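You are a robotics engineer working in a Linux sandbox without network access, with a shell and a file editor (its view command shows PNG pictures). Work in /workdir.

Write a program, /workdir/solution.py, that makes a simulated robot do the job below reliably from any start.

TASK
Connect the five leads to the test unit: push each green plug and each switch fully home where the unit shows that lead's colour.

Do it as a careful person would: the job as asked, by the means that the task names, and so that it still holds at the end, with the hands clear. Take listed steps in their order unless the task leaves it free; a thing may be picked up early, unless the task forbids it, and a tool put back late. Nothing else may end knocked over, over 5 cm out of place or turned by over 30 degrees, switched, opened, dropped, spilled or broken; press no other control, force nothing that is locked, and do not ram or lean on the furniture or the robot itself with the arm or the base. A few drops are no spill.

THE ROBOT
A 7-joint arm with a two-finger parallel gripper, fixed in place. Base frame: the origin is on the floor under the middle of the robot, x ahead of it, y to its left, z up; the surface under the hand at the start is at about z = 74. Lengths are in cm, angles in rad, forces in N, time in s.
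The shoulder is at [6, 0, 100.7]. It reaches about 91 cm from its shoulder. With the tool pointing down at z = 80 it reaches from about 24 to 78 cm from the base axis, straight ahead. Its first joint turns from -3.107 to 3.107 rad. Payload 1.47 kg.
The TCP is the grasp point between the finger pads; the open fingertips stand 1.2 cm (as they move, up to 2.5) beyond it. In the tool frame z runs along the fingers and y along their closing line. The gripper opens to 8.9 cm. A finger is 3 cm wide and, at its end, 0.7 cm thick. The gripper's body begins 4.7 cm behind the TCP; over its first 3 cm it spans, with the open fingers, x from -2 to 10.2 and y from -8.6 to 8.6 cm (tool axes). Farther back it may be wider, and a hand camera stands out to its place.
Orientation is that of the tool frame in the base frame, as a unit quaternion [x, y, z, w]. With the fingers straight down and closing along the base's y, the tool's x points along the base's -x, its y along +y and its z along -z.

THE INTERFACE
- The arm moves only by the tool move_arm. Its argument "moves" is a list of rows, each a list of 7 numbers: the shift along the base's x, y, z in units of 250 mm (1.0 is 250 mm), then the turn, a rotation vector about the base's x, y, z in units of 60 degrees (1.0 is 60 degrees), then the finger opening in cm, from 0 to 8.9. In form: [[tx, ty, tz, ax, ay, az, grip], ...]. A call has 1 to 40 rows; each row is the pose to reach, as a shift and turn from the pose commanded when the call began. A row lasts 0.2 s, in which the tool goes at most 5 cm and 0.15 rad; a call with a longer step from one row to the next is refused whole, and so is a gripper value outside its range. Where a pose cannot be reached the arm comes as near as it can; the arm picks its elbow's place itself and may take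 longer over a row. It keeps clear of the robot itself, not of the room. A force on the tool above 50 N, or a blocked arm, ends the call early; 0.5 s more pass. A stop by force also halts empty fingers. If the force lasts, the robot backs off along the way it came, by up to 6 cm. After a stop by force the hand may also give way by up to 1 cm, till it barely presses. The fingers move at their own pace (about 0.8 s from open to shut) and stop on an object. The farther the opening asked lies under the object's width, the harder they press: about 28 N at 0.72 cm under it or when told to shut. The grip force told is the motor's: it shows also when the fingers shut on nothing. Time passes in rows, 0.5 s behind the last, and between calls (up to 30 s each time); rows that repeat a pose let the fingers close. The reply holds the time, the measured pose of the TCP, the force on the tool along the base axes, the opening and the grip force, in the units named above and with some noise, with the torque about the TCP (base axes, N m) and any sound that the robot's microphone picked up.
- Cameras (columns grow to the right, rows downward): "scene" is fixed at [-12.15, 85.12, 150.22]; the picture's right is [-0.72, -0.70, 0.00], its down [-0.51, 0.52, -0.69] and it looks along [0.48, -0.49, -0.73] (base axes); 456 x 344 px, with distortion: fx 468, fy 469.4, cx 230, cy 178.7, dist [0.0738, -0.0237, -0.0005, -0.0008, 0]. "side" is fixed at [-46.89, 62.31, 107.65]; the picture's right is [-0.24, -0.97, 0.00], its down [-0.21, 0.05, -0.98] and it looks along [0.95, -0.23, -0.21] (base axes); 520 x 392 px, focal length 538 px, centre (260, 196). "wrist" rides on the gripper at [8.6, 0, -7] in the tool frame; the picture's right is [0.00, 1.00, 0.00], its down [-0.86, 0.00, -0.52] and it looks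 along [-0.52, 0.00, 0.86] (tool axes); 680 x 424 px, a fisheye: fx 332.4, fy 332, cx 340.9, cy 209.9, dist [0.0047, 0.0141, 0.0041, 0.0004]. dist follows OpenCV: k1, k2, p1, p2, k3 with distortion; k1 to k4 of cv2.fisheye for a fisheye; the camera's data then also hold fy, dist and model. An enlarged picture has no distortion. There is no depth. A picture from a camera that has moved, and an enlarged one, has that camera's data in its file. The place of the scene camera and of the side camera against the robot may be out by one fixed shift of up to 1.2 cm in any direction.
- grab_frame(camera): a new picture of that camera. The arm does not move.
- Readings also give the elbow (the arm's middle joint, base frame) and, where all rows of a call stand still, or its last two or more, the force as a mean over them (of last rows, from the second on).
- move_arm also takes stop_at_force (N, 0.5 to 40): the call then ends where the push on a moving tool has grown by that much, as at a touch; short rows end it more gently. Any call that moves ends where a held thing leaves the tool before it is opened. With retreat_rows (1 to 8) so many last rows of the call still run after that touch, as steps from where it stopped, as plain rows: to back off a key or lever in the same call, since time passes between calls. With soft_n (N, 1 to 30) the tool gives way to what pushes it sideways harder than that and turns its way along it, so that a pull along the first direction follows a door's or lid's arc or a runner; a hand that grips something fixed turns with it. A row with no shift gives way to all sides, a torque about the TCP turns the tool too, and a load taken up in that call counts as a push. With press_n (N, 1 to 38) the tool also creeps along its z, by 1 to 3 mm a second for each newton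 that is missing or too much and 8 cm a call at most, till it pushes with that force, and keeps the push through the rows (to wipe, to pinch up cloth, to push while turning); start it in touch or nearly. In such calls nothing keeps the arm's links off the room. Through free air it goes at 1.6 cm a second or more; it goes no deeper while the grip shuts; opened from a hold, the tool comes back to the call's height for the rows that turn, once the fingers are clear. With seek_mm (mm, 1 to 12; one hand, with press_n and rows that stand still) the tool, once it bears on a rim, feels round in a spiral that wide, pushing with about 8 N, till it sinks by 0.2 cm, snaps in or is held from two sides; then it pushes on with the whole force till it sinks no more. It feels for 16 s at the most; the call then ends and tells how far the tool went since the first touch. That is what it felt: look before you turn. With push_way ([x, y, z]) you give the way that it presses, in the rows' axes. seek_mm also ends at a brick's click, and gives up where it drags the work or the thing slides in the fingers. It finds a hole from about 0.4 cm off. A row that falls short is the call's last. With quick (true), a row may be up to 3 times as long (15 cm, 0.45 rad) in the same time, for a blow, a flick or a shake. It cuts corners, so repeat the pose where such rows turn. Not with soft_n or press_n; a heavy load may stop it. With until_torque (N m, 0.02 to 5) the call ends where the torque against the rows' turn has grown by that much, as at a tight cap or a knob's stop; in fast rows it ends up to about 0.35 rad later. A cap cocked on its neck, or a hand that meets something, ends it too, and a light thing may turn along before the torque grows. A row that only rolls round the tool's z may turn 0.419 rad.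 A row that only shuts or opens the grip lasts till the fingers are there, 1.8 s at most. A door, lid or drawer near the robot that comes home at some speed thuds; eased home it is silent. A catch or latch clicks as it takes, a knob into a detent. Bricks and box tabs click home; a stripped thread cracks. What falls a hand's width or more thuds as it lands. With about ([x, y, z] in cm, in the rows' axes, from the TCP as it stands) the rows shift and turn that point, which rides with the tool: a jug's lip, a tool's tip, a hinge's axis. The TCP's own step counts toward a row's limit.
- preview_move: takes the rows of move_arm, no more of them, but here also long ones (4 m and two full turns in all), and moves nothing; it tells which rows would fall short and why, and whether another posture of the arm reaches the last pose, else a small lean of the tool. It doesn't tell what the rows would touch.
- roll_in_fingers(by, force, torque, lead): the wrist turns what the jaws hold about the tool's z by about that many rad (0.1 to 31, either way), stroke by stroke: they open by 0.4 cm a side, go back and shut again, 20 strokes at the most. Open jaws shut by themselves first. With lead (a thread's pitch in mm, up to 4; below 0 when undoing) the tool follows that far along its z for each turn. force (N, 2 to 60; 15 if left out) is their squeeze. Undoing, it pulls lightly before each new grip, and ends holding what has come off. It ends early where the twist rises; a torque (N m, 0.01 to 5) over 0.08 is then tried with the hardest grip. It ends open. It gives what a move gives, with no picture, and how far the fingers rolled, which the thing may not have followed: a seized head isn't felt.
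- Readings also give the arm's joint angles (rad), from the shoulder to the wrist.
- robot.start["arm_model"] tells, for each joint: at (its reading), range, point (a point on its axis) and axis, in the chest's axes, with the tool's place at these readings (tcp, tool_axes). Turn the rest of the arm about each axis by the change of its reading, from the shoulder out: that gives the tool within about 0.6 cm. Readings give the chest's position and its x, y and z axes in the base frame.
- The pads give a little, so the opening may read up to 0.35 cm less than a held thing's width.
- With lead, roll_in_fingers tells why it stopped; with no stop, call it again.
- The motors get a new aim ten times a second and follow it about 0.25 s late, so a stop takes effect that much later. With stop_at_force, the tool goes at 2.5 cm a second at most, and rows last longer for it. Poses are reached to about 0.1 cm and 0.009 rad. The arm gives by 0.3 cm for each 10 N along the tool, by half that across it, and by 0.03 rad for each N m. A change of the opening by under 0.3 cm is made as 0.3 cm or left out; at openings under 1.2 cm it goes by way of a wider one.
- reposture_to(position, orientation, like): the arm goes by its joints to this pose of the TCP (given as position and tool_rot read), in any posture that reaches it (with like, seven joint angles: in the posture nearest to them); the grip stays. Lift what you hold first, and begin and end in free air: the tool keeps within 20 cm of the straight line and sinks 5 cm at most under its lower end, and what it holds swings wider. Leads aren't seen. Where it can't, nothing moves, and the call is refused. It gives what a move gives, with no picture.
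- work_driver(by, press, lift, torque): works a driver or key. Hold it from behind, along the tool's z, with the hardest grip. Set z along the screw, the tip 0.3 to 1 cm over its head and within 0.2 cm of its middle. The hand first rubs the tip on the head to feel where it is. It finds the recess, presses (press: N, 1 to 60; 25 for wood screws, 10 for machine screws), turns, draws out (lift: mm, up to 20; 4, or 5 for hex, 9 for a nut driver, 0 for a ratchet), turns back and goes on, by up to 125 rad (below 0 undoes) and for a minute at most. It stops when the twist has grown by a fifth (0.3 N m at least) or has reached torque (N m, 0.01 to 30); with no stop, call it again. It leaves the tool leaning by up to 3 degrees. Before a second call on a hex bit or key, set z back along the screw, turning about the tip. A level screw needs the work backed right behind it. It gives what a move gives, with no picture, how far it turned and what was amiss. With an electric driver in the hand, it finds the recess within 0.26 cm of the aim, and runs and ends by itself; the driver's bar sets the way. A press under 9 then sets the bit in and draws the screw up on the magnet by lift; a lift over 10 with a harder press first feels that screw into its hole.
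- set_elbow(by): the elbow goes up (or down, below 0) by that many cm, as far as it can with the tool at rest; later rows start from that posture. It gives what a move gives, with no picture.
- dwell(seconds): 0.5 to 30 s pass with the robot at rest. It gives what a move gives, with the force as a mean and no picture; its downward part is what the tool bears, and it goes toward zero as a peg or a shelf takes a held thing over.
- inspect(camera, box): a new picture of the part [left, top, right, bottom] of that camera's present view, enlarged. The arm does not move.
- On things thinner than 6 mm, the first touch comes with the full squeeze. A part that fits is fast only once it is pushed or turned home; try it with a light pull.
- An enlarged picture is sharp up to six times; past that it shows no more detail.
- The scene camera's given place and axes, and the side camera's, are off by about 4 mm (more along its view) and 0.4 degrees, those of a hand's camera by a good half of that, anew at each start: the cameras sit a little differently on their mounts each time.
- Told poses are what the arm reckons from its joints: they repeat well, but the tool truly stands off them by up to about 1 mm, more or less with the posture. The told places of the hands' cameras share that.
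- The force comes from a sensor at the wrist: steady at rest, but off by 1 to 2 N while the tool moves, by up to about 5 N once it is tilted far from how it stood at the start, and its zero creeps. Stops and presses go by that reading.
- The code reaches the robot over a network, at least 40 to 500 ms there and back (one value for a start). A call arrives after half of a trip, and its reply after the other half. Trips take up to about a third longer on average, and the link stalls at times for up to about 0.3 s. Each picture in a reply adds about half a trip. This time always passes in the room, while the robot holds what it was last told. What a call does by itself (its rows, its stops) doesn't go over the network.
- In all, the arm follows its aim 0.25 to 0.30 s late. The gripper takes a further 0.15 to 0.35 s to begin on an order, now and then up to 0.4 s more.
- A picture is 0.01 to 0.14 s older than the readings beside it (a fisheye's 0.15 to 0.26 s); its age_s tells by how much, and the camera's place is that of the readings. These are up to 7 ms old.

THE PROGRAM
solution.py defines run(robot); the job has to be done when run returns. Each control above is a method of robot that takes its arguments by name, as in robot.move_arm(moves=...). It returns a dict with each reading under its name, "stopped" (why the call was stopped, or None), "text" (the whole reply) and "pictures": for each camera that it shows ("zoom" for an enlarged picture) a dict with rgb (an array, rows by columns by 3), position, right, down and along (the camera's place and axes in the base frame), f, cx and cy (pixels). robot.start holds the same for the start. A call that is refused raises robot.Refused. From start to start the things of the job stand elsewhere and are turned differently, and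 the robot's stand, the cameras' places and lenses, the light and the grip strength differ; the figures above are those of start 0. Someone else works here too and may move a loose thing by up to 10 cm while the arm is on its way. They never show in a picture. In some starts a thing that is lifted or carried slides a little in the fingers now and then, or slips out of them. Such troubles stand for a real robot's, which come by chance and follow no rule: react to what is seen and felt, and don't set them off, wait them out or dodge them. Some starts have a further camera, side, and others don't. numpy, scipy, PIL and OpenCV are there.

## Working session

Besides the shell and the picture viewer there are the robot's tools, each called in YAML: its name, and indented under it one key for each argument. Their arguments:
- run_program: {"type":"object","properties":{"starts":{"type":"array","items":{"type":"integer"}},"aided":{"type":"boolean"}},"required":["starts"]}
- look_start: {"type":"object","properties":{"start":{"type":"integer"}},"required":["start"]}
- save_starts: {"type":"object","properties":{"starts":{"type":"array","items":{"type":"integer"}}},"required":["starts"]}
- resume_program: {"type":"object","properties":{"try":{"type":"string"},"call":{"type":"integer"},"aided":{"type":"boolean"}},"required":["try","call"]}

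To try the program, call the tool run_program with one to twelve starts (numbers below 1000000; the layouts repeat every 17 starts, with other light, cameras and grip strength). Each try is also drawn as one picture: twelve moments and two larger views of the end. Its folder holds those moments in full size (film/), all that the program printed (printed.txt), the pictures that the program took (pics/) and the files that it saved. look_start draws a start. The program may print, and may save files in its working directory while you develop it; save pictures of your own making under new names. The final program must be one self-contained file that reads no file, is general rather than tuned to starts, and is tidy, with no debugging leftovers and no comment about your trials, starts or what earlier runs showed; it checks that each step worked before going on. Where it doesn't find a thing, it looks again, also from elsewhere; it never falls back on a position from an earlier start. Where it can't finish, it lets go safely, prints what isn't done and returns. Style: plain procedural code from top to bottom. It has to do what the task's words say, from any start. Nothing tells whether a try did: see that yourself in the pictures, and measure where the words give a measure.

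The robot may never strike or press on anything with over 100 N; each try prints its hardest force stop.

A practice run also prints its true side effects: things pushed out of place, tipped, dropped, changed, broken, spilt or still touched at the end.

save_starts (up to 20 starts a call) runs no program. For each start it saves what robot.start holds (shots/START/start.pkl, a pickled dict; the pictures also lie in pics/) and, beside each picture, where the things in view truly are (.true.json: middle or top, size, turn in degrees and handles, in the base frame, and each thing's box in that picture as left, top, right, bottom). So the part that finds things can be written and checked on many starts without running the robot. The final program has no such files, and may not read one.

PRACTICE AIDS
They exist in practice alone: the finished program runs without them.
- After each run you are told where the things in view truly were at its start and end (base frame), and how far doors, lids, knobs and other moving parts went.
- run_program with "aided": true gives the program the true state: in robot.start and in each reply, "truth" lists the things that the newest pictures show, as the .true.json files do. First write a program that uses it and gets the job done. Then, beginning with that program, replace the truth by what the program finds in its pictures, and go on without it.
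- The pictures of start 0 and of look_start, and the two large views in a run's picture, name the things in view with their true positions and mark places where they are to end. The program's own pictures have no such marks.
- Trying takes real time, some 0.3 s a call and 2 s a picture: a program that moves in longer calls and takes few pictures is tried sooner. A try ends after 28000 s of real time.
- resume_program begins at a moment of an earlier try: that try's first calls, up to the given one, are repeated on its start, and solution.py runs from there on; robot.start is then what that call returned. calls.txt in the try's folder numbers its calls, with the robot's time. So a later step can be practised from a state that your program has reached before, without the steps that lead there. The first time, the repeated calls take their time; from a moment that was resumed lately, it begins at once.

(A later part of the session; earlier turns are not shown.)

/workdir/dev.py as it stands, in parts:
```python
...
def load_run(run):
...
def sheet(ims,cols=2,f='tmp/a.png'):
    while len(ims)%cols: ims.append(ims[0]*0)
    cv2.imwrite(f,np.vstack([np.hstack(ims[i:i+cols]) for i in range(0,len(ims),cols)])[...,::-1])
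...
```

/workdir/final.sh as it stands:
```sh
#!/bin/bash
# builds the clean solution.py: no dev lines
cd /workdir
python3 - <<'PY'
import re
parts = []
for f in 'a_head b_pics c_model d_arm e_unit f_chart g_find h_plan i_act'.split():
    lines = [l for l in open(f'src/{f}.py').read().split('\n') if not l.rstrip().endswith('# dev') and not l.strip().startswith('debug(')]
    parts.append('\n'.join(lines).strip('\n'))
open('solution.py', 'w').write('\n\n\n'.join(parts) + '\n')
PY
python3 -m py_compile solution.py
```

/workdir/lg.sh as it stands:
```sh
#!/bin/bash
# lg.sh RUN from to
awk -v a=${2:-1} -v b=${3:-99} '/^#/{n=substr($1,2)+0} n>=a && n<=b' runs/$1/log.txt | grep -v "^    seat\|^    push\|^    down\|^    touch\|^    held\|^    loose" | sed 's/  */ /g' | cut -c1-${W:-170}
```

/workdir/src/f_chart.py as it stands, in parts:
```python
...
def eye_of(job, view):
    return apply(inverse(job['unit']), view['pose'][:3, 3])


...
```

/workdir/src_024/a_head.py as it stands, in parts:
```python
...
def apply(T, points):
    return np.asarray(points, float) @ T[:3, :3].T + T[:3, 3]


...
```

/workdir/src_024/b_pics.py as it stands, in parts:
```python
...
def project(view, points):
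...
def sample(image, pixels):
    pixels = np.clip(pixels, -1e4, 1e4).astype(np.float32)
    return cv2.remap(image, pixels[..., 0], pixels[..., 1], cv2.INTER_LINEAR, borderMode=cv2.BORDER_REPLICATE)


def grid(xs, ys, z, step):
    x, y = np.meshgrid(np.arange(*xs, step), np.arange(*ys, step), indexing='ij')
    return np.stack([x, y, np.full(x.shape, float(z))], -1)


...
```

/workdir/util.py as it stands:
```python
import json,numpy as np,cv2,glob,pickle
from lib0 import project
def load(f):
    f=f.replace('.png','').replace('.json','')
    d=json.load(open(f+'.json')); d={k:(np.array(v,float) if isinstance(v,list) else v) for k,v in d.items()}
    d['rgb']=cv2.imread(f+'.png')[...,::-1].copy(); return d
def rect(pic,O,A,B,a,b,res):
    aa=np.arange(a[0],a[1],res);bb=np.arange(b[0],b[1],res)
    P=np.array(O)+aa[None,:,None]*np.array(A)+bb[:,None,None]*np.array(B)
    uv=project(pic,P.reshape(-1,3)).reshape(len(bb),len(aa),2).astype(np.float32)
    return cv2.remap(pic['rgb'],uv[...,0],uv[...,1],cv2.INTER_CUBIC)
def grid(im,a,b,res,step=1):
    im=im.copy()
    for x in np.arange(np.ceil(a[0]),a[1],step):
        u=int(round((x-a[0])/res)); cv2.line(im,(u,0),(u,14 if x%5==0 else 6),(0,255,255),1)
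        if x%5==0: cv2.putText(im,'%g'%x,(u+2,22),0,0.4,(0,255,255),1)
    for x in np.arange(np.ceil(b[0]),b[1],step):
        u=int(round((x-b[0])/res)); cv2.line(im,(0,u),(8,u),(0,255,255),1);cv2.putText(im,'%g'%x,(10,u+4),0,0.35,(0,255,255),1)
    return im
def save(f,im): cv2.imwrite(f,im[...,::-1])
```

run_program:
  starts: [90,91,92,93,94,95,98,102,103,106,115,123]
  aided: false

```text
start 90: the program ran to its end; ended at 1191 s after 628 calls; force stops 0; side effects: none; picture: runs/027_start90/film.png
truly, at the start (base frame, cm): white test lead middle [19.2, 51.1, 74.3]; white lead plug middle [29.0, 58.7, 74.7], turned -64.0 degrees; white lead switch middle [32.2, 54.7, 74.5], turned -64.0 degrees; red test lead middle [31.8, 42.8, 74.3]; red lead plug middle [38.1, 53.5, 74.7], turned -42.0 degrees; red lead switch middle [42.5, 51.0, 74.5], turned -42.0 degrees; orange test lead middle [39.2, 37.6, 74.3]; orange lead plug middle [46.7, 47.6, 74.7], turned -49.0 degrees; orange lead switch middle [50.8, 44.5, 74.5], turned -49.0 degrees; blue test lead middle [47.1, 28.3, 74.3]; blue lead plug middle [52.9, 39.3, 74.7], turned -40.0 degrees; blue lead switch middle [57.5, 36.9, 74.5], turned -40.0 degrees; yellow test lead middle [49.3, 14.3, 74.3]; yellow lead plug middle [53.7, 26.0, 74.7], turned -33.0 degrees; yellow lead switch middle [58.5, 24.2, 74.5], turned -33.0 degrees
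truly, at the end (base frame, cm): white test lead middle [43.5, 38.5, 76.1]; white lead plug middle [43.4, 54.0, 78.0], turned -44.0 degrees; white lead switch middle [59.7, 39.2, 78.1], turned -45.0 degrees; red test lead middle [38.2, 47.1, 75.9]; red lead plug middle [32.8, 64.5, 78.0], turned -44.0 degrees; red lead switch middle [56.2, 42.7, 78.0], turned -45.0 degrees; orange test lead middle [49.5, 33.8, 76.0]; orange lead plug middle [46.9, 50.4, 78.0], turned -45.0 degrees; orange lead switch middle [66.8, 32.1, 78.0], turned -45.0 degrees; blue test lead middle [36.5, 45.6, 75.8]; blue lead plug middle [36.3, 61.0, 78.0], turned -45.0 degrees; blue lead switch middle [52.6, 46.2, 78.0], turned -45.0 degrees; yellow test lead middle [45.2, 40.1, 76.2]; yellow lead plug middle [39.9, 57.5, 78.0], turned -44.0 degrees; yellow lead switch middle [63.2, 35.6, 78.0], turned -45.0 degrees; yellow tray middle [20.5, 73.5, 75.2], turned -45.0 degrees
All five leads are connected.

start 91: the program ran to its end; ended at 1522 s after 769 calls; force stops 0; side effects: none; picture: runs/027_start91/film.png
truly, at the start (base frame, cm): white test lead middle [31.7, 23.2, 74.3]; white lead plug middle [44.1, 24.2, 74.7], turned -97.0 degrees; white lead switch middle [44.5, 19.1, 74.5], turned -97.0 degrees; red test lead middle [37.2, 14.1, 74.3]; red lead plug middle [49.5, 12.4, 74.7], turned -110.0 degrees; red lead switch middle [48.8, 7.3, 74.5], turned -110.0 degrees; orange test lead middle [33.5, 1.9, 74.3]; orange lead plug middle [45.9, 2.5, 74.7], turned -99.0 degrees; orange lead switch middle [46.2, -2.6, 74.5], turned -99.0 degrees; blue test lead middle [34.4, -14.5, 74.3]; blue lead plug middle [45.3, -8.4, 74.7], turned -73.0 degrees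; blue lead switch middle [47.8, -12.9, 74.5], turned -73.0 degrees; yellow test lead middle [34.7, -24.5, 74.3]; yellow lead plug middle [46.9, -21.6, 74.7], turned -89.0 degrees; yellow lead switch middle [48.0, -26.6, 74.5], turned -89.0 degrees
truly, at the end (base frame, cm): white test lead middle [43.0, -3.4, 75.8]; white lead plug middle [53.8, 7.5, 78.0], turned -90.0 degrees; white lead switch middle [54.9, -14.4, 78.0], turned -92.0 degrees; red test lead middle [45.3, 6.4, 75.9]; red lead plug middle [53.8, 22.5, 78.0], turned -89.0 degrees; red lead switch middle [54.9, -9.5, 78.0], turned -90.0 degrees; orange test lead middle [43.9, -11.5, 75.8]; orange lead plug middle [53.8, 2.5, 78.0], turned -89.0 degrees; orange lead switch middle [54.9, -24.5, 78.0], turned -90.0 degrees; blue test lead middle [43.0, 6.5, 75.8]; blue lead plug middle [53.8, 17.5, 78.0], turned -90.0 degrees; blue lead switch middle [54.9, -4.5, 78.0], turned -90.0 degrees; yellow test lead middle [45.2, -3.6, 76.5]; yellow lead plug middle [53.8, 12.5, 78.0], turned -90.0 degrees; yellow lead switch middle [54.9, -19.5, 78.0], turned -90.0 degrees; yellow tray middle [51.5, 37.5, 75.2], turned -90.0 degrees
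All five leads are connected.

start 92: the program ran to its end; ended at 1362 s after 702 calls; force stops 0; side effects: none; picture: runs/027_start92/film.png
truly, at the start (base frame, cm): white test lead middle [34.9, 19.4, 74.3]; white lead plug middle [47.3, 20.7, 74.7], turned -96.0 degrees; white lead switch middle [47.8, 15.6, 74.5], turned -96.0 degrees; red test lead middle [40.9, 7.5, 74.3]; red lead plug middle [52.7, 11.4, 74.7], turned -84.0 degrees; red lead switch middle [54.3, 6.6, 74.5], turned -84.0 degrees; orange test lead middle [42.0, 0.5, 74.3]; orange lead plug middle [54.3, 2.6, 74.7], turned -92.0 degrees; orange lead switch middle [55.1, -2.5, 74.5], turned -92.0 degrees; blue test lead middle [36.6, -13.9, 74.3]; blue lead plug middle [47.7, -7.8, 74.7], turned -73.0 degrees; blue lead switch middle [49.9, -12.3, 74.5], turned -73.0 degrees; yellow test lead middle [30.7, -16.3, 74.3]; yellow lead plug middle [42.3, -11.8, 74.7], turned -90.0 degrees; yellow lead switch middle [44.3, -17.5, 74.5], turned -81.0 degrees
truly, at the end (base frame, cm): white test lead middle [48.0, -3.5, 75.9]; white lead plug middle [58.8, 7.5, 78.0], turned -90.0 degrees; white lead switch middle [59.9, -14.5, 78.0], turned -90.0 degrees; red test lead middle [50.3, 6.3, 75.9]; red lead plug middle [58.8, 22.5, 78.0], turned -89.0 degrees; red lead switch middle [59.9, -9.5, 78.0], turned -89.0 degrees; orange test lead middle [48.9, -11.1, 75.9]; orange lead plug middle [58.8, 2.5, 78.0], turned -90.0 degrees; orange lead switch middle [59.9, -24.5, 78.0], turned -90.0 degrees; blue test lead middle [48.1, 6.7, 75.7]; blue lead plug middle [58.8, 17.5, 78.0], turned -90.0 degrees; blue lead switch middle [59.9, -4.5, 78.0], turned -90.0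 degrees; yellow test lead middle [50.3, -3.7, 76.2]; yellow lead plug middle [58.8, 12.5, 78.0], turned -89.0 degrees; yellow lead switch middle [59.9, -19.5, 78.0], turned -90.0 degrees; yellow tray middle [56.5, 37.5, 75.2], turned -90.0 degrees
All five leads are connected.

start 93: the program ran to its end; ended at 1639 s after 708 calls; force stops 0; side effects: none; picture: runs/027_start93/film.png
truly, at the start (base frame, cm): white test lead middle [33.8, 26.6, 74.3]; white lead plug middle [46.3, 26.6, 74.7], turned -102.0 degrees; white lead switch middle [46.3, 21.5, 74.5], turned -102.0 degrees; red test lead middle [32.6, 12.8, 74.3]; red lead plug middle [44.4, 16.7, 74.7], turned -84.0 degrees; red lead switch middle [46.0, 11.8, 74.5], turned -84.0 degrees; orange test lead middle [37.0, 5.3, 74.3]; orange lead plug middle [49.2, 8.0, 74.7], turned -90.0 degrees; orange lead switch middle [50.3, 3.0, 74.5], turned -90.0 degrees; blue test lead middle [33.6, -4.6, 74.4]; blue lead plug middle [45.7, -1.6, 74.7], turned -91.0 degrees; blue lead switch middle [47.0, -7.4, 74.8], turned -91.0 degrees; yellow test lead middle [35.9, -9.6, 74.3]; yellow lead plug middle [48.0, -12.3, 74.7], turned -112.0 degrees; yellow lead switch middle [47.0, -17.4, 74.5], turned -115.0 degrees; yellow tray middle [51.5, 42.5, 75.2], turned -90.0 degrees
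truly, at the end (base frame, cm): white test lead middle [43.0, 1.5, 76.0]; white lead plug middle [53.8, 12.5, 78.0], turned -90.0 degrees; white lead switch middle [54.9, -9.5, 78.0], turned -90.0 degrees; red test lead middle [45.3, 11.4, 76.0]; red lead plug middle [53.8, 27.5, 78.0], turned -89.0 degrees; red lead switch middle [54.9, -4.5, 78.0], turned -90.0 degrees; orange test lead middle [43.9, -6.1, 76.1]; orange lead plug middle [53.8, 7.5, 78.0], turned -89.0 degrees; orange lead switch middle [54.9, -19.5, 78.1], turned -90.0 degrees; blue test lead middle [43.1, 11.5, 75.7]; blue lead plug middle [53.8, 22.5, 78.0], turned -90.0 degrees; blue lead switch middle [54.9, 0.5, 78.0], turned -90.0 degrees; yellow test lead middle [45.3, 1.4, 76.2]; yellow lead plug middle [53.8, 17.5, 78.0], turned -89.0 degrees; yellow lead switch middle [54.9, -14.5, 78.0], turned -90.0 degrees; yellow tray middle [51.5, 42.5, 75.2], turned -90.0 degrees
All five leads are connected.

start 94: the program ran to its end; ended at 1276 s after 608 calls; force stops 0; side effects: none; picture: runs/027_start94/film.png
truly, at the start (base frame, cm): white test lead middle [10.1, 60.8, 74.3]; white lead plug middle [21.4, 66.3, 74.7], turned -76.0 degrees; white lead switch middle [23.6, 61.6, 74.5], turned -76.0 degrees; red test lead middle [26.3, 40.0, 74.3]; red lead plug middle [28.9, 52.2, 74.7], turned -24.0 degrees; red lead switch middle [33.9, 51.2, 74.5], turned -24.0 degrees; orange test lead middle [33.6, 30.7, 74.4]; orange lead plug middle [35.3, 43.1, 74.7], turned -20.0 degrees; orange lead switch middle [40.4, 42.4, 74.5], turned -21.0 degrees; blue test lead middle [35.1, 27.5, 74.3]; blue lead plug middle [42.0, 37.9, 74.7], turned -43.0 degrees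; blue lead switch middle [46.2, 35.1, 74.5], turned -43.0 degrees; yellow test lead middle [40.3, 18.8, 74.3]; yellow lead plug middle [46.3, 29.7, 74.7], turned -41.0 degrees; yellow lead switch middle [50.8, 27.2, 74.5], turned -41.0 degrees
truly, at the end (base frame, cm): white test lead middle [36.4, 38.5, 75.9]; white lead plug middle [36.3, 54.0, 78.0], turned -45.0 degrees; white lead switch middle [52.6, 39.2, 78.0], turned -45.0 degrees; red test lead middle [31.1, 47.2, 75.8]; red lead plug middle [25.7, 64.5, 78.0], turned -44.0 degrees; red lead switch middle [49.1, 42.7, 78.0], turned -45.0 degrees; orange test lead middle [42.5, 33.8, 76.0]; orange lead plug middle [39.8, 50.4, 78.0], turned -45.0 degrees; orange lead switch middle [59.7, 32.1, 78.0], turned -45.0 degrees; blue test lead middle [29.4, 45.6, 75.6]; blue lead plug middle [29.2, 61.0, 78.0], turned -45.0 degrees; blue lead switch middle [45.5, 46.3, 78.0], turned -45.0 degrees; yellow test lead middle [38.1, 40.1, 76.1]; yellow lead plug middle [32.8, 57.5, 78.0], turned -44.0 degrees; yellow lead switch middle [56.2, 35.6, 78.0], turned -45.0 degrees; yellow tray middle [13.4, 73.5, 75.2], turned -45.0 degrees
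All five leads are connected.

start 95: the program ran to its end; ended at 1483 s after 764 calls; force stops 0; side effects: none; picture: runs/027_start95/film.png
truly, at the start (base frame, cm): white test lead middle [21.0, 37.9, 74.3]; white lead plug middle [27.9, 48.3, 74.7], turned -46.0 degrees; white lead switch middle [32.2, 45.4, 74.5], turned -45.0 degrees; red test lead middle [31.3, 43.0, 74.3]; red lead plug middle [38.2, 53.7, 74.7], turned -44.0 degrees; red lead switch middle [41.8, 50.9, 74.5], turned -44.0 degrees; orange test lead middle [34.9, 31.3, 74.3]; orange lead plug middle [40.9, 42.3, 74.7], turned -40.0 degrees; orange lead switch middle [45.4, 39.9, 74.5], turned -41.0 degrees; blue test lead middle [36.9, 39.9, 74.4]; blue lead plug middle [46.1, 48.4, 74.7], turned -56.0 degrees; blue lead switch middle [49.5, 44.6, 74.5], turned -60.0 degrees; yellow test lead middle [59.9, 17.3, 74.3]; yellow lead plug middle [63.5, 29.2, 74.7], turned -29.0 degrees; yellow lead switch middle [68.4, 27.7, 74.5], turned -29.0 degrees
truly, at the end (base frame, cm): white test lead middle [43.5, 38.6, 75.8]; white lead plug middle [43.4, 54.0, 78.0], turned -45.0 degrees; white lead switch middle [59.7, 39.2, 78.0], turned -45.0 degrees; red test lead middle [38.2, 47.0, 76.0]; red lead plug middle [32.8, 64.6, 78.0], turned -44.0 degrees; red lead switch middle [56.2, 42.7, 78.0], turned -45.0 degrees; orange test lead middle [49.6, 33.9, 75.8]; orange lead plug middle [46.9, 50.4, 78.0], turned -44.0 degrees; orange lead switch middle [66.8, 32.1, 78.0], turned -45.0 degrees; blue test lead middle [36.4, 45.6, 75.8]; blue lead plug middle [36.3, 61.0, 78.0], turned -45.0 degrees; blue lead switch middle [52.6, 46.2, 78.0], turned -46.0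 degrees; yellow test lead middle [45.1, 40.0, 76.5]; yellow lead plug middle [39.9, 57.5, 78.0], turned -44.0 degrees; yellow lead switch middle [63.2, 35.6, 78.0], turned -45.0 degrees; yellow tray middle [20.5, 73.5, 75.2], turned -45.0 degrees
All five leads are connected.

start 98: the program ran to its end; ended at 1448 s after 681 calls; force stops 0; side effects: none; picture: runs/027_start98/film.png
truly, at the start (base frame, cm): white test lead middle [30.4, 8.1, 74.3]; white lead plug middle [40.1, 15.8, 74.7], turned -63.0 degrees; white lead switch middle [43.3, 11.9, 74.5], turned -64.0 degrees; red test lead middle [28.9, 4.6, 74.5]; red lead plug middle [43.1, 5.7, 74.7], turned -90.0 degrees; red lead switch middle [39.7, 0.4, 74.5], turned -86.0 degrees; orange test lead middle [36.8, -7.2, 74.3]; orange lead plug middle [48.8, -3.8, 74.7], turned -86.0 degrees; orange lead switch middle [50.2, -8.7, 74.5], turned -86.0 degrees; blue test lead middle [34.1, -15.5, 74.3]; blue lead plug middle [46.4, -13.4, 74.7], turned -93.0 degrees; blue lead switch middle [47.3, -18.4, 74.5], turned -93.0 degrees; yellow test lead middle [31.5, -25.0, 74.3]; yellow lead plug middle [43.6, -22.3, 74.7], turned -90.0 degrees; yellow lead switch middle [44.7, -27.3, 74.5], turned -90.0 degrees; yellow tray middle [51.5, 32.5, 75.2], turned -90.0 degrees
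truly, at the end (base frame, cm): white test lead middle [43.0, -8.5, 76.1]; white lead plug middle [53.8, 2.5, 78.0], turned -90.0 degrees; white lead switch middle [54.9, -19.5, 78.1], turned -91.0 degrees; red test lead middle [45.3, 1.3, 76.0]; red lead plug middle [53.8, 17.5, 78.0], turned -89.0 degrees; red lead switch middle [54.9, -14.5, 78.1], turned -90.0 degrees; orange test lead middle [43.9, -16.0, 76.0]; orange lead plug middle [53.8, -2.5, 78.0], turned -90.0 degrees; orange lead switch middle [54.9, -29.5, 78.0], turned -90.0 degrees; blue test lead middle [43.1, 1.5, 75.8]; blue lead plug middle [53.8, 12.5, 78.0], turned -90.0 degrees; blue lead switch middle [54.9, -9.5, 78.0], turned -90.0 degrees; yellow test lead middle [45.3, -8.6, 76.2]; yellow lead plug middle [53.8, 7.5, 78.0], turned -89.0 degrees; yellow lead switch middle [54.9, -24.5, 78.0], turned -90.0 degrees; yellow tray middle [51.5, 32.5, 75.2], turned -90.0 degrees
All five leads are connected.

start 102: the program ran to its end; ended at 1396 s after 638 calls; force stops 0; side effects: none; picture: runs/027_start102/film.png
truly, at the start (base frame, cm): white test lead middle [18.6, 58.1, 74.3]; white lead plug middle [26.5, 67.7, 74.7], turned -51.0 degrees; white lead switch middle [30.4, 64.5, 74.5], turned -51.0 degrees; red test lead middle [22.3, 44.9, 74.3]; red lead plug middle [30.1, 54.7, 74.7], turned -51.0 degrees; red lead switch middle [34.1, 51.5, 74.5], turned -51.0 degrees; orange test lead middle [38.2, 38.0, 74.3]; orange lead plug middle [42.2, 49.8, 74.7], turned -31.0 degrees; orange lead switch middle [47.0, 48.1, 74.5], turned -31.0 degrees; blue test lead middle [36.4, 30.9, 74.3]; blue lead plug middle [44.3, 40.5, 74.7], turned -48.0 degrees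; blue lead switch middle [48.1, 37.5, 74.5], turned -51.0 degrees; yellow test lead middle [45.1, 23.9, 74.3]; yellow lead plug middle [55.2, 31.2, 74.7], turned -66.0 degrees; yellow lead switch middle [58.2, 27.1, 74.5], turned -66.0 degrees; yellow tray middle [17.0, 77.1, 75.2], turned -45.0 degrees
truly, at the end (base frame, cm): white test lead middle [40.0, 42.1, 75.8]; white lead plug middle [39.9, 57.5, 78.0], turned -44.0 degrees; white lead switch middle [56.1, 42.7, 78.0], turned -45.0 degrees; red test lead middle [34.6, 50.5, 76.2]; red lead plug middle [29.3, 68.1, 78.0], turned -44.0 degrees; red lead switch middle [52.6, 46.2, 78.0], turned -45.0 degrees; orange test lead middle [46.0, 37.3, 75.9]; orange lead plug middle [43.4, 54.0, 78.0], turned -44.0 degrees; orange lead switch middle [63.2, 35.6, 78.0], turned -45.0 degrees; blue test lead middle [33.1, 49.0, 76.0]; blue lead plug middle [32.8, 64.6, 78.0], turned -45.0 degrees; blue lead switch middle [49.1, 49.8, 78.0], turned -45.0 degrees; yellow test lead middle [41.6, 43.5, 76.6]; yellow lead plug middle [36.3, 61.0, 78.0], turned -44.0 degrees; yellow lead switch middle [59.7, 39.2, 78.0], turned -45.0 degrees; yellow tray middle [17.0, 77.1, 75.2], turned -45.0 degrees
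All five leads are connected.

start 103: the program ran to its end; ended at 1511 s after 798 calls; force stops 0; side effects: none; picture: runs/027_start103/film.png
truly, at the start (base frame, cm): white test lead middle [36.4, 8.0, 74.3]; white lead plug middle [46.5, 15.3, 74.7], turned -66.0 degrees; white lead switch middle [49.5, 11.2, 74.5], turned -66.0 degrees; red test lead middle [38.4, -4.0, 74.5]; red lead plug middle [47.1, 4.7, 74.7], turned -60.0 degrees; red lead switch middle [51.1, 1.3, 74.5], turned -60.0 degrees; orange test lead middle [37.4, -4.8, 74.3]; orange lead plug middle [49.9, -4.0, 74.7], turned -98.0 degrees; orange lead switch middle [50.1, -9.3, 74.5], turned -95.0 degrees; blue test lead middle [41.1, -16.2, 74.3]; blue lead plug middle [53.2, -13.2, 74.7], turned -88.0 degrees; blue lead switch middle [54.4, -18.1, 74.5], turned -88.0 degrees; yellow test lead middle [42.8, -25.1, 74.3]; yellow lead plug middle [55.0, -22.2, 74.7], turned -89.0 degrees; yellow lead switch middle [56.2, -27.1, 74.5], turned -89.0 degrees
truly, at the end (base frame, cm): white test lead middle [48.1, -8.5, 75.7]; white lead plug middle [58.8, 2.5, 78.0], turned -90.0 degrees; white lead switch middle [59.9, -19.5, 78.0], turned -90.0 degrees; red test lead middle [51.0, 1.6, 76.1]; red lead plug middle [58.8, 17.5, 78.0], turned -89.0 degrees; red lead switch middle [59.9, -14.5, 78.0], turned -90.0 degrees; orange test lead middle [48.9, -16.1, 76.0]; orange lead plug middle [58.8, -2.5, 78.0], turned -90.0 degrees; orange lead switch middle [59.9, -29.5, 78.0], turned -90.0 degrees; blue test lead middle [48.0, 1.5, 75.7]; blue lead plug middle [58.8, 12.5, 78.0], turned -90.0 degrees; blue lead switch middle [59.9, -9.5, 78.0], turned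 -90.0 degrees; yellow test lead middle [50.2, -8.6, 76.4]; yellow lead plug middle [58.8, 7.5, 78.0], turned -90.0 degrees; yellow lead switch middle [59.8, -24.5, 78.0], turned -90.0 degrees; yellow tray middle [56.5, 32.5, 75.2], turned -90.0 degrees
All five leads are connected.

start 106: the program ran to its end; ended at 1349 s after 654 calls; force stops 0; side effects: none; picture: runs/027_start106/film.png
truly, at the start (base frame, cm): white test lead middle [31.1, 36.9, 74.4]; white lead plug middle [30.1, 49.3, 74.7], turned -7.0 degrees; white lead switch middle [35.2, 49.7, 74.5], turned -7.0 degrees; red test lead middle [28.2, 31.9, 74.3]; red lead plug middle [37.9, 39.7, 74.7], turned -63.0 degrees; red lead switch middle [41.1, 35.7, 74.5], turned -63.0 degrees; orange test lead middle [42.9, 26.2, 74.3]; orange lead plug middle [48.7, 37.2, 74.7], turned -40.0 degrees; orange lead switch middle [53.2, 34.8, 74.5], turned -40.0 degrees; blue test lead middle [44.8, 15.8, 74.3]; blue lead plug middle [51.6, 26.2, 74.7], turned -45.0 degrees; blue lead switch middle [55.9, 23.4, 74.5], turned -45.0 degrees; yellow test lead middle [51.1, 8.4, 74.3]; yellow lead plug middle [59.2, 17.9, 74.7], turned -53.0 degrees; yellow lead switch middle [63.1, 14.5, 74.5], turned -53.0 degrees
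truly, at the end (base frame, cm): white test lead middle [47.1, 27.9, 75.7]; white lead plug middle [46.9, 43.4, 78.0], turned -45.0 degrees; white lead switch middle [63.2, 28.6, 78.0], turned -46.0 degrees; red test lead middle [41.6, 36.6, 76.2]; red lead plug middle [36.3, 54.0, 78.0], turned -44.0 degrees; red lead switch middle [59.7, 32.1, 78.0], turned -46.0 degrees; orange test lead middle [53.1, 23.2, 75.8]; orange lead plug middle [50.5, 39.8, 78.0], turned -44.0 degrees; orange lead switch middle [70.3, 21.5, 78.0], turned -46.0 degrees; blue test lead middle [40.0, 34.9, 76.0]; blue lead plug middle [39.9, 50.4, 78.0], turned -45.0 degrees; blue lead switch middle [56.2, 35.6, 78.0], turned -45.0 degrees; yellow test lead middle [48.6, 29.3, 76.6]; yellow lead plug middle [43.4, 46.9, 78.0], turned -44.0 degrees; yellow lead switch middle [66.8, 25.0, 78.0], turned -45.0 degrees; yellow tray middle [24.0, 62.9, 75.2], turned -45.0 degrees
All five leads are connected.

start 115: the program ran to its end; ended at 1299 s after 665 calls; force stops 0; side effects: none; picture: runs/027_start115/film.png
truly, at the start (base frame, cm): white test lead middle [30.4, 8.1, 74.3]; white lead plug middle [40.1, 15.8, 74.7], turned -63.0 degrees; white lead switch middle [43.3, 11.9, 74.5], turned -64.0 degrees; red test lead middle [28.9, 4.6, 74.5]; red lead plug middle [43.1, 5.7, 74.7], turned -90.0 degrees; red lead switch middle [39.7, 0.4, 74.5], turned -86.0 degrees; orange test lead middle [36.8, -7.2, 74.3]; orange lead plug middle [48.8, -3.8, 74.7], turned -86.0 degrees; orange lead switch middle [50.2, -8.7, 74.5], turned -86.0 degrees; blue test lead middle [34.1, -15.5, 74.3]; blue lead plug middle [46.4, -13.4, 74.7], turned -93.0 degrees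; blue lead switch middle [47.3, -18.4, 74.5], turned -93.0 degrees; yellow test lead middle [31.5, -25.0, 74.3]; yellow lead plug middle [43.6, -22.3, 74.7], turned -90.0 degrees; yellow lead switch middle [44.7, -27.3, 74.5], turned -90.0 degrees
truly, at the end (base frame, cm): white test lead middle [43.0, -8.5, 75.9]; white lead plug middle [53.8, 2.5, 78.0], turned -90.0 degrees; white lead switch middle [54.9, -19.5, 77.9], turned -90.0 degrees; red test lead middle [45.3, 1.4, 75.9]; red lead plug middle [53.8, 17.5, 78.0], turned -89.0 degrees; red lead switch middle [54.9, -14.5, 78.0], turned -90.0 degrees; orange test lead middle [43.9, -16.1, 75.8]; orange lead plug middle [53.8, -2.5, 78.0], turned -89.0 degrees; orange lead switch middle [54.9, -29.5, 78.0], turned -90.0 degrees; blue test lead middle [43.1, 1.5, 75.7]; blue lead plug middle [53.8, 12.5, 78.0], turned -90.0 degrees; blue lead switch middle [54.9, -9.5, 78.0], turned -90.0 degrees; yellow test lead middle [45.3, -8.6, 76.1]; yellow lead plug middle [53.8, 7.5, 78.0], turned -89.0 degrees; yellow lead switch middle [54.9, -24.5, 78.0], turned -91.0 degrees; yellow tray middle [51.5, 32.5, 75.2], turned -90.0 degrees
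All five leads are connected.

start 123: the program ran to its end; ended at 1415 s after 687 calls; force stops 0; side effects: none; picture: runs/027_start123/film.png
truly, at the start (base frame, cm): white test lead middle [31.1, 36.9, 74.4]; white lead plug middle [30.1, 49.3, 74.7], turned -7.0 degrees; white lead switch middle [35.2, 49.7, 74.5], turned -7.0 degrees; red test lead middle [28.2, 31.9, 74.3]; red lead plug middle [37.9, 39.7, 74.7], turned -63.0 degrees; red lead switch middle [41.1, 35.7, 74.5], turned -63.0 degrees; orange test lead middle [42.9, 26.2, 74.3]; orange lead plug middle [48.7, 37.2, 74.7], turned -40.0 degrees; orange lead switch middle [53.2, 34.8, 74.5], turned -40.0 degrees; blue test lead middle [44.8, 15.8, 74.3]; blue lead plug middle [51.6, 26.2, 74.7], turned -45.0 degrees; blue lead switch middle [55.9, 23.4, 74.5], turned -45.0 degrees; yellow test lead middle [51.1, 8.4, 74.3]; yellow lead plug middle [59.2, 17.9, 74.7], turned -53.0 degrees; yellow lead switch middle [63.1, 14.5, 74.5], turned -53.0 degrees
truly, at the end (base frame, cm): white test lead middle [47.1, 28.0, 75.7]; white lead plug middle [46.9, 43.4, 78.0], turned -45.0 degrees; white lead switch middle [63.2, 28.6, 78.0], turned -45.0 degrees; red test lead middle [41.6, 36.4, 76.6]; red lead plug middle [36.3, 54.0, 78.0], turned -44.0 degrees; red lead switch middle [59.7, 32.1, 78.0], turned -45.0 degrees; orange test lead middle [53.1, 23.2, 75.9]; orange lead plug middle [50.5, 39.8, 78.0], turned -44.0 degrees; orange lead switch middle [70.3, 21.5, 78.0], turned -45.0 degrees; blue test lead middle [40.0, 34.9, 75.8]; blue lead plug middle [39.8, 50.4, 78.0], turned -45.0 degrees; blue lead switch middle [56.1, 35.6, 78.0], turned -46.0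 degrees; yellow test lead middle [48.7, 29.4, 76.5]; yellow lead plug middle [43.4, 46.9, 78.0], turned -44.0 degrees; yellow lead switch middle [66.8, 25.0, 78.0], turned -45.0 degrees; yellow tray middle [24.0, 62.9, 75.2], turned -45.0 degrees
All five leads are connected.
```

```bash
cd /workdir; rm -rf src_027; cp -r src src_027; ./final.sh; ./sm.sh 027; grep -h "^#" runs/027_*/log.txt | awk '/in:/{print}' | grep -c "lost: \['"; for s in 91 103; do grep "^#" runs/027_start$s/log.txt | tail -1; done
```

```text
027 90 [17] dOp dWs dBp dWp dOs dWs Rp Rs Bp Bs Yp Ys Op Os Wp Ws
027 91 [22] dOp dWs dOs 4:lost(Op) dBp dOs 7:lost(Op) dOs dWs Rp Rs dOp Bp Bs dYp Op Os Wp Ws Yp Ys
027 92 [19] dOp dWs dOs dWp dBp dWs Rp 8:(Rs s0.2 p-17 r5) 8:(Rs s0.4 p-2 r-89) dRs 8:leaning Rs dBp Bp Bs Yp Ys Op Os Wp Ws
027 93 [19] dOp dWs dBp dWp dWs dOs Rp Rs Bp Bs dBs Bs Yp Ys Op Os Wp Ws
027 94 [16] dOp dOs dWs dBp dWs Rp Rs Bp Bs Yp Ys Op Os Wp Ws
027 95 [25] dBs dBp dYp dOp 5:lost(Bp) dOp Op 8:lost(Bp) Os dWs dWp Rp 13:lost(Bp) Rs 15:lost(Bp) dRs 17:lost(Bp) Rs Bp Bs Wp Ws Yp Ys
027 98 [19] dOp dOs dWs dBp Rp Rs 7:PROUD dWs Bp 10:lost(Bs) Bs Yp Ys Op 15:PROUD Os Wp Ws
027 102 [18] dBp dYp dBs Op Os dRs dRs dRs Wp Ws Rp 12:lost(Bp) Rs Bp Bs Yp Ys
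027 103 [24] dBp dOp dWs dWp Rp 6:lost(Bp) dRs Rs dWs dOs dBp Bp Bs dYp dYs dOp Wp Ws Yp Ys dOp Op Os
027 106 [18] dBp dYp dBs Op 5:lost(Bp) Os dRs dRs Wp Ws dRp Rp 13:(Rs s1.0 p6 r27) 13:(Rs s0.95 p5 r22) Rs Bp Bs Yp Ys
027 115 [17] dOp dWs dBp dOs Rp Rs dWs dWs Bp Bs Yp Ys Op Os Wp Ws
027 123 [20] dBp dYp dBs Op 5:lost(Bp) Os dRs Wp Ws dRp Bp Bs Yp Ys dRp dRp dRs Rp Rs
12
#22 call 769 t 1522 in: Rp 0.79 Bp 0.78 Yp 0.76 Wp 0.83 Op 0.82 Bs 0.88 Rs 0.82 Ws 0.83 Ys 0.81 Os 0.83 | lost: []
#24 call 798 t 1511 in: Rp 0.78 Bp 0.76 Yp 0.77 Wp 0.81 Op 0.80 Bs 0.86 Rs 0.83 Ws 0.86 Ys 0.64 Os 0.83 | lost: []
```

```bash
cd /workdir; grep -n "Ys 0\.\|CONNECT Ys" runs/027_start103/log.txt | cut -c1-150; grep -A12 "CONNECT Ys" runs/027_start103/log.txt | grep "push\|held"; grep -h PROUD runs/027_start98/log.txt; grep -A1 "^#7 \|^#15 " runs/027_start98/log.txt | cut -c1-200; ./lg.sh 027_start92 8 9 | cut -c1-170 | head -24; python3 - <<'EOF'
import glob,re,numpy as np
d=[]
for f in glob.glob('runs/02[37]_*/log.txt'):
    l=[l for l in open(f) if l.startswith('#')][-1]; d+=[float(x) for x in re.findall(r'[ps] (\d\.\d+)',l)]
print(len(d),np.percentile(d,[0,1,5,50,95,100]))
EOF
```

```text
190:    CONNECT Ys call 636 behind 3.45 clutter 0.0
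196:#21 call 676 t 1279 in: Rp 0.78 Bp 0.78 Yp 0.78 Wp 0.78 Bs 0.83 Rs 0.80 Ws 0.87 Ys 0.70 | lost: []
206:#22 call 698 t 1321 in: Rp 0.80 Bp 0.78 Yp 0.77 Wp 0.77 Bs 0.84 Rs 0.80 Ws 0.87 Ys 0.66 | lost: []
220:#23 call 754 t 1436 in: Rp 0.76 Bp 0.77 Yp 0.78 Wp 0.79 Op 0.80 Bs 0.85 Rs 0.81 Ws 0.85 Ys 0.65 | lost: []
231:#24 call 798 t 1511 in: Rp 0.78 Bp 0.76 Yp 0.77 Wp 0.81 Op 0.80 Bs 0.86 Rs 0.83 Ws 0.86 Ys 0.64 Os 0.83 | lost: []
    held 0.95 [ 0.01 -0.13 -0.15] [-1.24  0.27 -0.02]
    push (-0.30|0 0 0) (-0.11|0 -0 0) (0.01|-2 -0 -0) (0.10|-6 1 2) (0.13|-8 1 2) (0.28|-10 2 2) (0.47|-11 2 2) (0.70|-9 0 1 S) (0.70|-14 2 3)
    PROUD Rp 0.35 0.75
    PROUD Rp 0.34 0.77
#7 call 210 t 445 in: Rp 0.35 Rs 0.80 | lost: []
    seat rp 0.20 1 | bp 0.04 0 | yp 0.03 0 | wp 0.00 0 | op 0.03 0 | bs 0.10 0 | rs 0.58 2 | ws 0.24 0 | ys 0.21 0 | os 0.16 0
--
#15 call 522 t 1109 in: Rp 0.34 Bp 0.78 Yp 0.77 Op 0.80 Bs 0.86 Rs 0.80 Ys 0.81 | lost: []
    seat rp 0.20 1 | bp 0.27 2 | yp 0.39 2 | wp 0.00 0 | op 0.31 2 | bs 0.65 2 | rs 0.51 2 | ws 0.24 0 | ys 0.50 2 | os 0.11 0
#8 call 205 t 393 in: Rp 0.83 | lost: []
 straighten [-0.56 -0.58 0.47 2.87 0.15 0.8 1.44] [-0.22 -0.53 0.09 2.86 -0.14 0.8 1.66] 0.05
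 Rs score 0.62 share 0.2 [-27.99 -9.84 -2.72] [-82.13 -17.16 5.35]
 Rs score 0.62 share 0.4 [-28.63 -9.91 -3.01] [-89.74 -2.36 -88.7 ]
 DRAW Rs call 211 behind 3.45 clutter 0.0 to [-28.52 -9.94] -98.64
 grip 420.3 [-28.51 -9.78 -1.09] F [-0.1, 0.4, 0.0] w 0.99 
 leaning 429.0 [-30. -9.57 -0.63] F [0.3, 0.3, 0.1] w 0.99 
 straighten [ 0.28 0.55 -1.14 1.85 -2.27 -0.99 1.92] [-0.01 -0.09 -0.47 2.4 0.18 0.57 -0.62] 0.01
#9 call 233 t 447 in: Rp 0.82 | lost: []
 Rs score 0.98 share 0.93 [-25.96 -8.47 -3.12] [-111.31 0.18 7.73]
 CONNECT Rs call 236 behind 3.45 clutter 0.0
 grip 470.6 [-25.84 -8.3 -1.04] F [-0.2, 0.2, 0.6] w 1.63 
 straighten [-0.39 -0.17 0.83 2.45 -0.01 0.53 0.45] [ 0.29 -0.11 0.15 2.44 -0.22 0.55 0.61] 0.05
240 [0.62   0.6817 0.73   0.81   0.8605 0.89  ]
```

```bash
cd /workdir; grep -H "^#" runs/023_*/log.txt | grep -E "[ps] 0\.6" | cut -c1-160 | tail -4; grep -A3 "held 0.95 \[ 0.01 -0.13" runs/027_start103/log.txt | cut -c1-100 | tail -1; sed -n 655,677p runs/027_start103/calls.txt | awk '{printf "%s:%s ", $1,substr($4,1,1)}'; cat > solution.py <<'EOF'
def run(robot):
    import numpy as np
    r = robot.start
    print(r['text'][:400])
    for t in r.get('truth', []):
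        if 'switch' in str(t.get('name')): print(t)
    r = robot.grab_frame(camera='wrist')
    for t in r.get('truth', []):
        if 'switch' in str(t.get('name')): print(t)
EOF
```

```text
runs/023_start65/log.txt:#17 call 629 t 1273 in: Rp 0.80 Bp 0.80 Yp 0.78 Wp 0.81 Op 0.81 Bs 0.67 Rs 0.86 Ws 0.88 Ys 0.83 Os 0.84 | lost: []
runs/023_start69/log.txt:#19 call 680 t 1375 in: Rp 0.80 Bp 0.76 Yp 0.80 Wp 0.79 Op 0.78 Bs 0.83 Rs 0.80 Ws 0.62 Ys 0.80 Os 0.77 | lost: []
runs/023_start77/log.txt:#13 call 475 t 929 in: Rp 0.86 Bp 0.86 Yp 0.83 Op 0.82 Bs 0.67 Rs 0.82 Ys 0.84 | lost: []
#21 call 676 t 1279 in: Rp 0.78 Bp 0.78 Yp 0.78 Wp 0.78 Bs 0.83 Rs 0.80 Ws 0.87 Ys 0.70 | lost: []
655:m 656:m 657:m 658:m 659:m 660:m 661:m 662:m 663:m 664:m 665:m 666:m 667:m 668:m 669:m 670:m 671:g 672:m 673:g 674:m 675:r 676:g 677:m 
```

```bash
cd /workdir; cat > t_d.py <<'EOF'
exec(open('dev.py').read())
run=sys.argv[1]; job,out=load_run(run); ims=[]
for o in out:
    if o[0]=='survey' and o[1] in map(int,sys.argv[2:]):
        v=min(o[2],key=lambda v:abs(eye_of(job,v)[1]+19))
        P=apply(job['unit'],grid((-6,2),(-26,-6),0.45,0.025)); ims.append(np.ascontiguousarray(sample(v['rgb'],project(v,P))[::-1,::-1]))
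sheet(ims,2)
EOF
python3 t_d.py runs/027_start103 21 24
```

```text
(no output)
```

View /workdir/tmp/a.png

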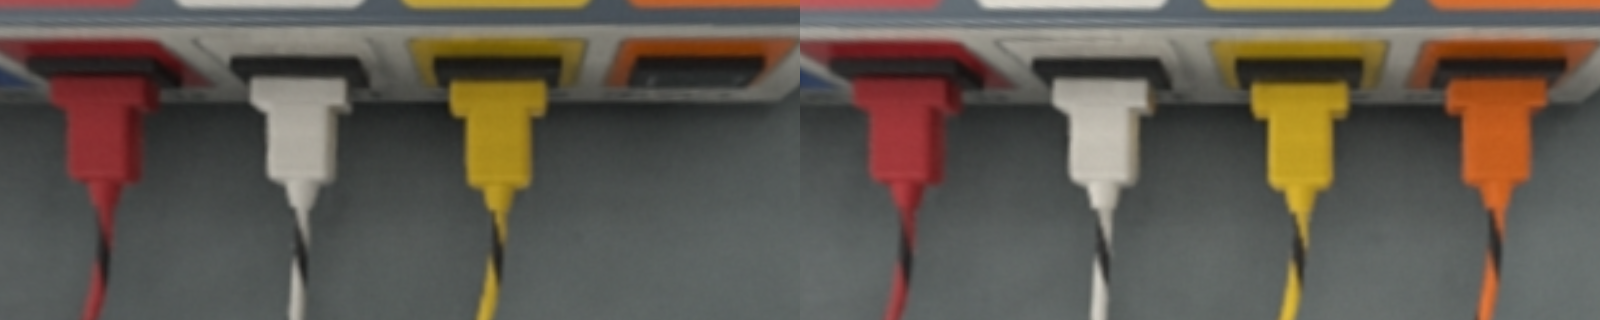

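```bash
cd /workdir; sed -n 648,671p runs/027_start103/calls.txt | awk '{printf "%s:%.1f:%s ", $1,$2-t,substr($4,1,1); t=$2}'; cat > solution.py <<'EOF'
def run(robot):
    def show(r): print(r['position'], r['wrist_force'], r['gripper_width'], [l for l in r['text'].split('\n') if l.startswith('heard')])
    def truth():
        for t in robot.grab_frame(camera='wrist').get('truth', []):
            if 'switch' in str(t.get('name')): print('  ', t['name'], t.get('centre', t.get('middle')))
    r = robot.start; show(r); truth()
    def step(d): 
        r = robot.move_arm(moves=[[d / 25, 0, 0, 0, 0, 0, 0]] * 2); show(r); return r
    for _ in range(9):
        r = step(0.22)
        if r['wrist_force'][0] < -36: break
    truth()
    for _ in range(12):
        r = step(-0.22)
        if r['wrist_force'][0] > 3: break
    truth()
EOF
```

```text
648:1246.5:m 649:4.1:m 650:1.0:m 651:0.1:i 652:0.3:g 653:1.5:m 654:1.0:m 655:1.0:m 656:1.0:m 657:1.1:m 658:1.0:m 659:1.0:m 660:1.0:m 661:1.0:m 662:1.2:m 663:1.0:m 664:1.1:m 665:1.0:m 666:1.0:m 667:1.0:m 668:2.4:m 669:1.0:m 670:1.9:m 671:0.0:g 
```

resume_program:
  try: "027_start103"
  call: 664
  aided: true

```text
start 103: the program ran to its end; ended at 1283 s after 20 calls; force stops 0; side effects: pair yellow switch is still touched; picture: runs/028_start103/film.png
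truly, at the start (base frame, cm): white test lead middle [36.4, 8.0, 74.3]; white lead plug middle [46.5, 15.3, 74.7], turned -66.0 degrees; white lead switch middle [49.5, 11.2, 74.5], turned -66.0 degrees; red test lead middle [38.4, -4.0, 74.5]; red lead plug middle [47.1, 4.7, 74.7], turned -60.0 degrees; red lead switch middle [51.1, 1.3, 74.5], turned -60.0 degrees; orange test lead middle [37.4, -4.8, 74.3]; orange lead plug middle [49.9, -4.0, 74.7], turned -98.0 degrees; orange lead switch middle [50.1, -9.3, 74.5], turned -95.0 degrees; blue test lead middle [41.1, -16.2, 74.3]; blue lead plug middle [53.2, -13.2, 74.7], turned -88.0 degrees; blue lead switch middle [54.4, -18.1, 74.5], turned -88.0 degrees; yellow test lead middle [42.8, -25.1, 74.3]; yellow lead plug middle [55.0, -22.2, 74.7], turned -89.0 degrees; yellow lead switch middle [56.2, -27.1, 74.5], turned -89.0 degrees
truly, at the end (base frame, cm): white test lead middle [48.1, -8.5, 75.7]; white lead plug middle [58.8, 2.5, 78.0], turned -90.0 degrees; white lead switch middle [59.9, -19.5, 78.0], turned -90.0 degrees; red test lead middle [51.0, 1.6, 76.1]; red lead plug middle [58.8, 17.5, 78.0], turned -89.0 degrees; red lead switch middle [59.9, -14.5, 78.0], turned -90.0 degrees; orange test lead middle [26.5, -27.4, 74.3]; orange lead plug middle [32.4, -17.2, 74.7], turned -29.0 degrees; orange lead switch middle [30.6, -14.7, 74.5], turned -16.0 degrees; blue test lead middle [48.0, 1.5, 75.7]; blue lead plug middle [58.8, 12.5, 78.0], turned -90.0 degrees; blue lead switch middle [59.9, -9.5, 78.0], turned -90.0 degrees; yellow test lead middle [50.2, -8.6, 76.3]; yellow lead plug middle [58.8, 7.5, 78.0], turned -90.0 degrees; yellow lead switch middle [59.9, -24.5, 77.9], turned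 -90.0 degrees; black wire drum middle [94.5, -25.0, 78.0], turned 130.0 degrees
[58.47, -24.5, 80.55] [-13.2, 2.9, 3.5] 1.58 []
   white lead switch [59.9, -19.5, 78.0]
   red lead switch [59.9, -14.5, 78.0]
   orange lead switch [30.6, -14.7, 74.5]
   blue lead switch [59.9, -9.5, 78.0]
   yellow lead switch [59.8, -24.5, 78.0]
[58.62, -24.52, 80.55] [-14.9, 2.2, 3.8] 1.58 []
[58.62, -24.53, 80.55] [-20.8, 4.0, 7.3] 1.58 []
[58.65, -24.53, 80.53] [-24.8, 4.9, 8.7] 1.58 []
[58.69, -24.52, 80.48] [-27.2, 5.5, 8.6] 1.58 []
[58.77, -24.53, 80.48] [-30.5, 6.2, 10.2] 1.58 []
[58.86, -24.52, 80.45] [-34.0, 7.0, 10.8] 1.58 []
[58.87, -24.53, 80.45] [-38.1, 8.0, 12.6] 1.58 []
   white lead switch [59.9, -19.5, 78.0]
   red lead switch [59.9, -14.5, 78.0]
   orange lead switch [30.6, -14.7, 74.5]
   blue lead switch [59.9, -9.5, 78.0]
   yellow lead switch [59.9, -24.5, 78.0]
[58.87, -24.52, 80.44] [-33.9, 7.1, 10.9] 1.58 []
[58.86, -24.52, 80.44] [-29.4, 5.9, 8.7] 1.58 []
[58.85, -24.52, 80.43] [-24.8, 4.7, 6.9] 1.58 []
[58.83, -24.51, 80.41] [-18.7, 3.2, 4.0] 1.58 []
[58.82, -24.51, 80.4] [-14.3, 1.9, 2.0] 1.58 []
[58.79, -24.51, 80.39] [-9.8, 0.9, -0.2] 1.58 []
[58.77, -24.51, 80.38] [-5.8, -0.1, -1.9] 1.58 []
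[58.76, -24.51, 80.37] [-2.7, 0.1, -3.8] 1.58 []
[58.75, -24.51, 80.36] [1.9, -0.8, -7.2] 1.58 []
[58.74, -24.5, 80.35] [6.2, -1.8, -9.5] 1.58 []
   white lead switch [59.9, -19.5, 78.0]
   red lead switch [59.9, -14.5, 78.0]
   orange lead switch [30.6, -14.7, 74.5]
   blue lead switch [59.9, -9.5, 78.0]
   yellow lead switch [59.9, -24.5, 77.9]
```

```bash
cd /workdir; python3 - <<'EOF'
import glob,re,numpy as np,collections
R=collections.defaultdict(list)
for f in sorted(glob.glob('runs/02[37]_*/log.txt')):
    L=open(f).read().split('\n'); last=[l for l in L if l.startswith('#')][-1]; fin=dict(re.findall(r'([A-Z][ps]) (\d\.\d+)',last)); e=None
    for l in L:
        t=l.split()
        if t and t[0]=='CONNECT': e=t[1]
        if t and t[0]=='push':
            s=re.findall(r'\((-?[\d.]+)\|(-?\d+) (-?\d+) (-?\d+)( S)?\)',l); k=[i for i,x in enumerate(s) if x[4]][0]
            d=[float(x[0]) for x in s]; F=[-int(x[1]) for x in s]
            R[e[1]].append((max(F[:k]),F[k],F[-1],d[k],d[-1],float(fin[e]),f[5:17],e))
for k,v in R.items():
    a=np.array([x[:6] for x in v],float); print(k,len(a)); print(np.percentile(a,[0,5,50,95,100],axis=0).round(2))
    for x in sorted(v,key=lambda x:x[5])[:5]: print('  ',x)
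EOF
```

```text
p 120
[[ 8.    8.    8.    0.61  0.72  0.7 ]
 [ 8.    8.   11.95  0.62  0.74  0.73]
 [14.5  13.   17.    0.73  0.76  0.8 ]
 [22.   18.05 23.    0.78  0.79  0.85]
 [23.   24.   26.    0.8   0.87  0.88]]
   (16, 15, 19, 0.77, 0.76, 0.7, '027_start102', 'Yp')
   (21, 17, 23, 0.73, 0.75, 0.7, '027_start115', 'Yp')
   (15, 12, 16, 0.67, 0.75, 0.71, '027_start102', 'Bp')
   (17, 16, 22, 0.67, 0.73, 0.72, '027_start102', 'Rp')
   (20, 16, 19, 0.66, 0.76, 0.73, '023_start68/', 'Yp')
s 120
[[ 8.    8.    9.    0.66  0.69  0.62]
 [ 9.    8.   10.95  0.67  0.78  0.74]
 [13.   11.   15.    0.78  0.82  0.82]
 [21.05 19.05 23.1   0.86  0.91  0.87]
 [41.   35.   39.    1.21  1.21  0.89]]
   (11, 9, 14, 0.7, 0.7, 0.62, '023_start69/', 'Ws')
   (11, 9, 14, 0.7, 0.7, 0.64, '027_start103', 'Ys')
   (12, 9, 13, 0.66, 0.78, 0.67, '023_start65/', 'Bs')
   (17, 15, 19, 0.79, 0.79, 0.71, '023_start64/', 'Bs')
   (13, 11, 18, 0.82, 0.83, 0.72, '023_start66/', 'Os')
```

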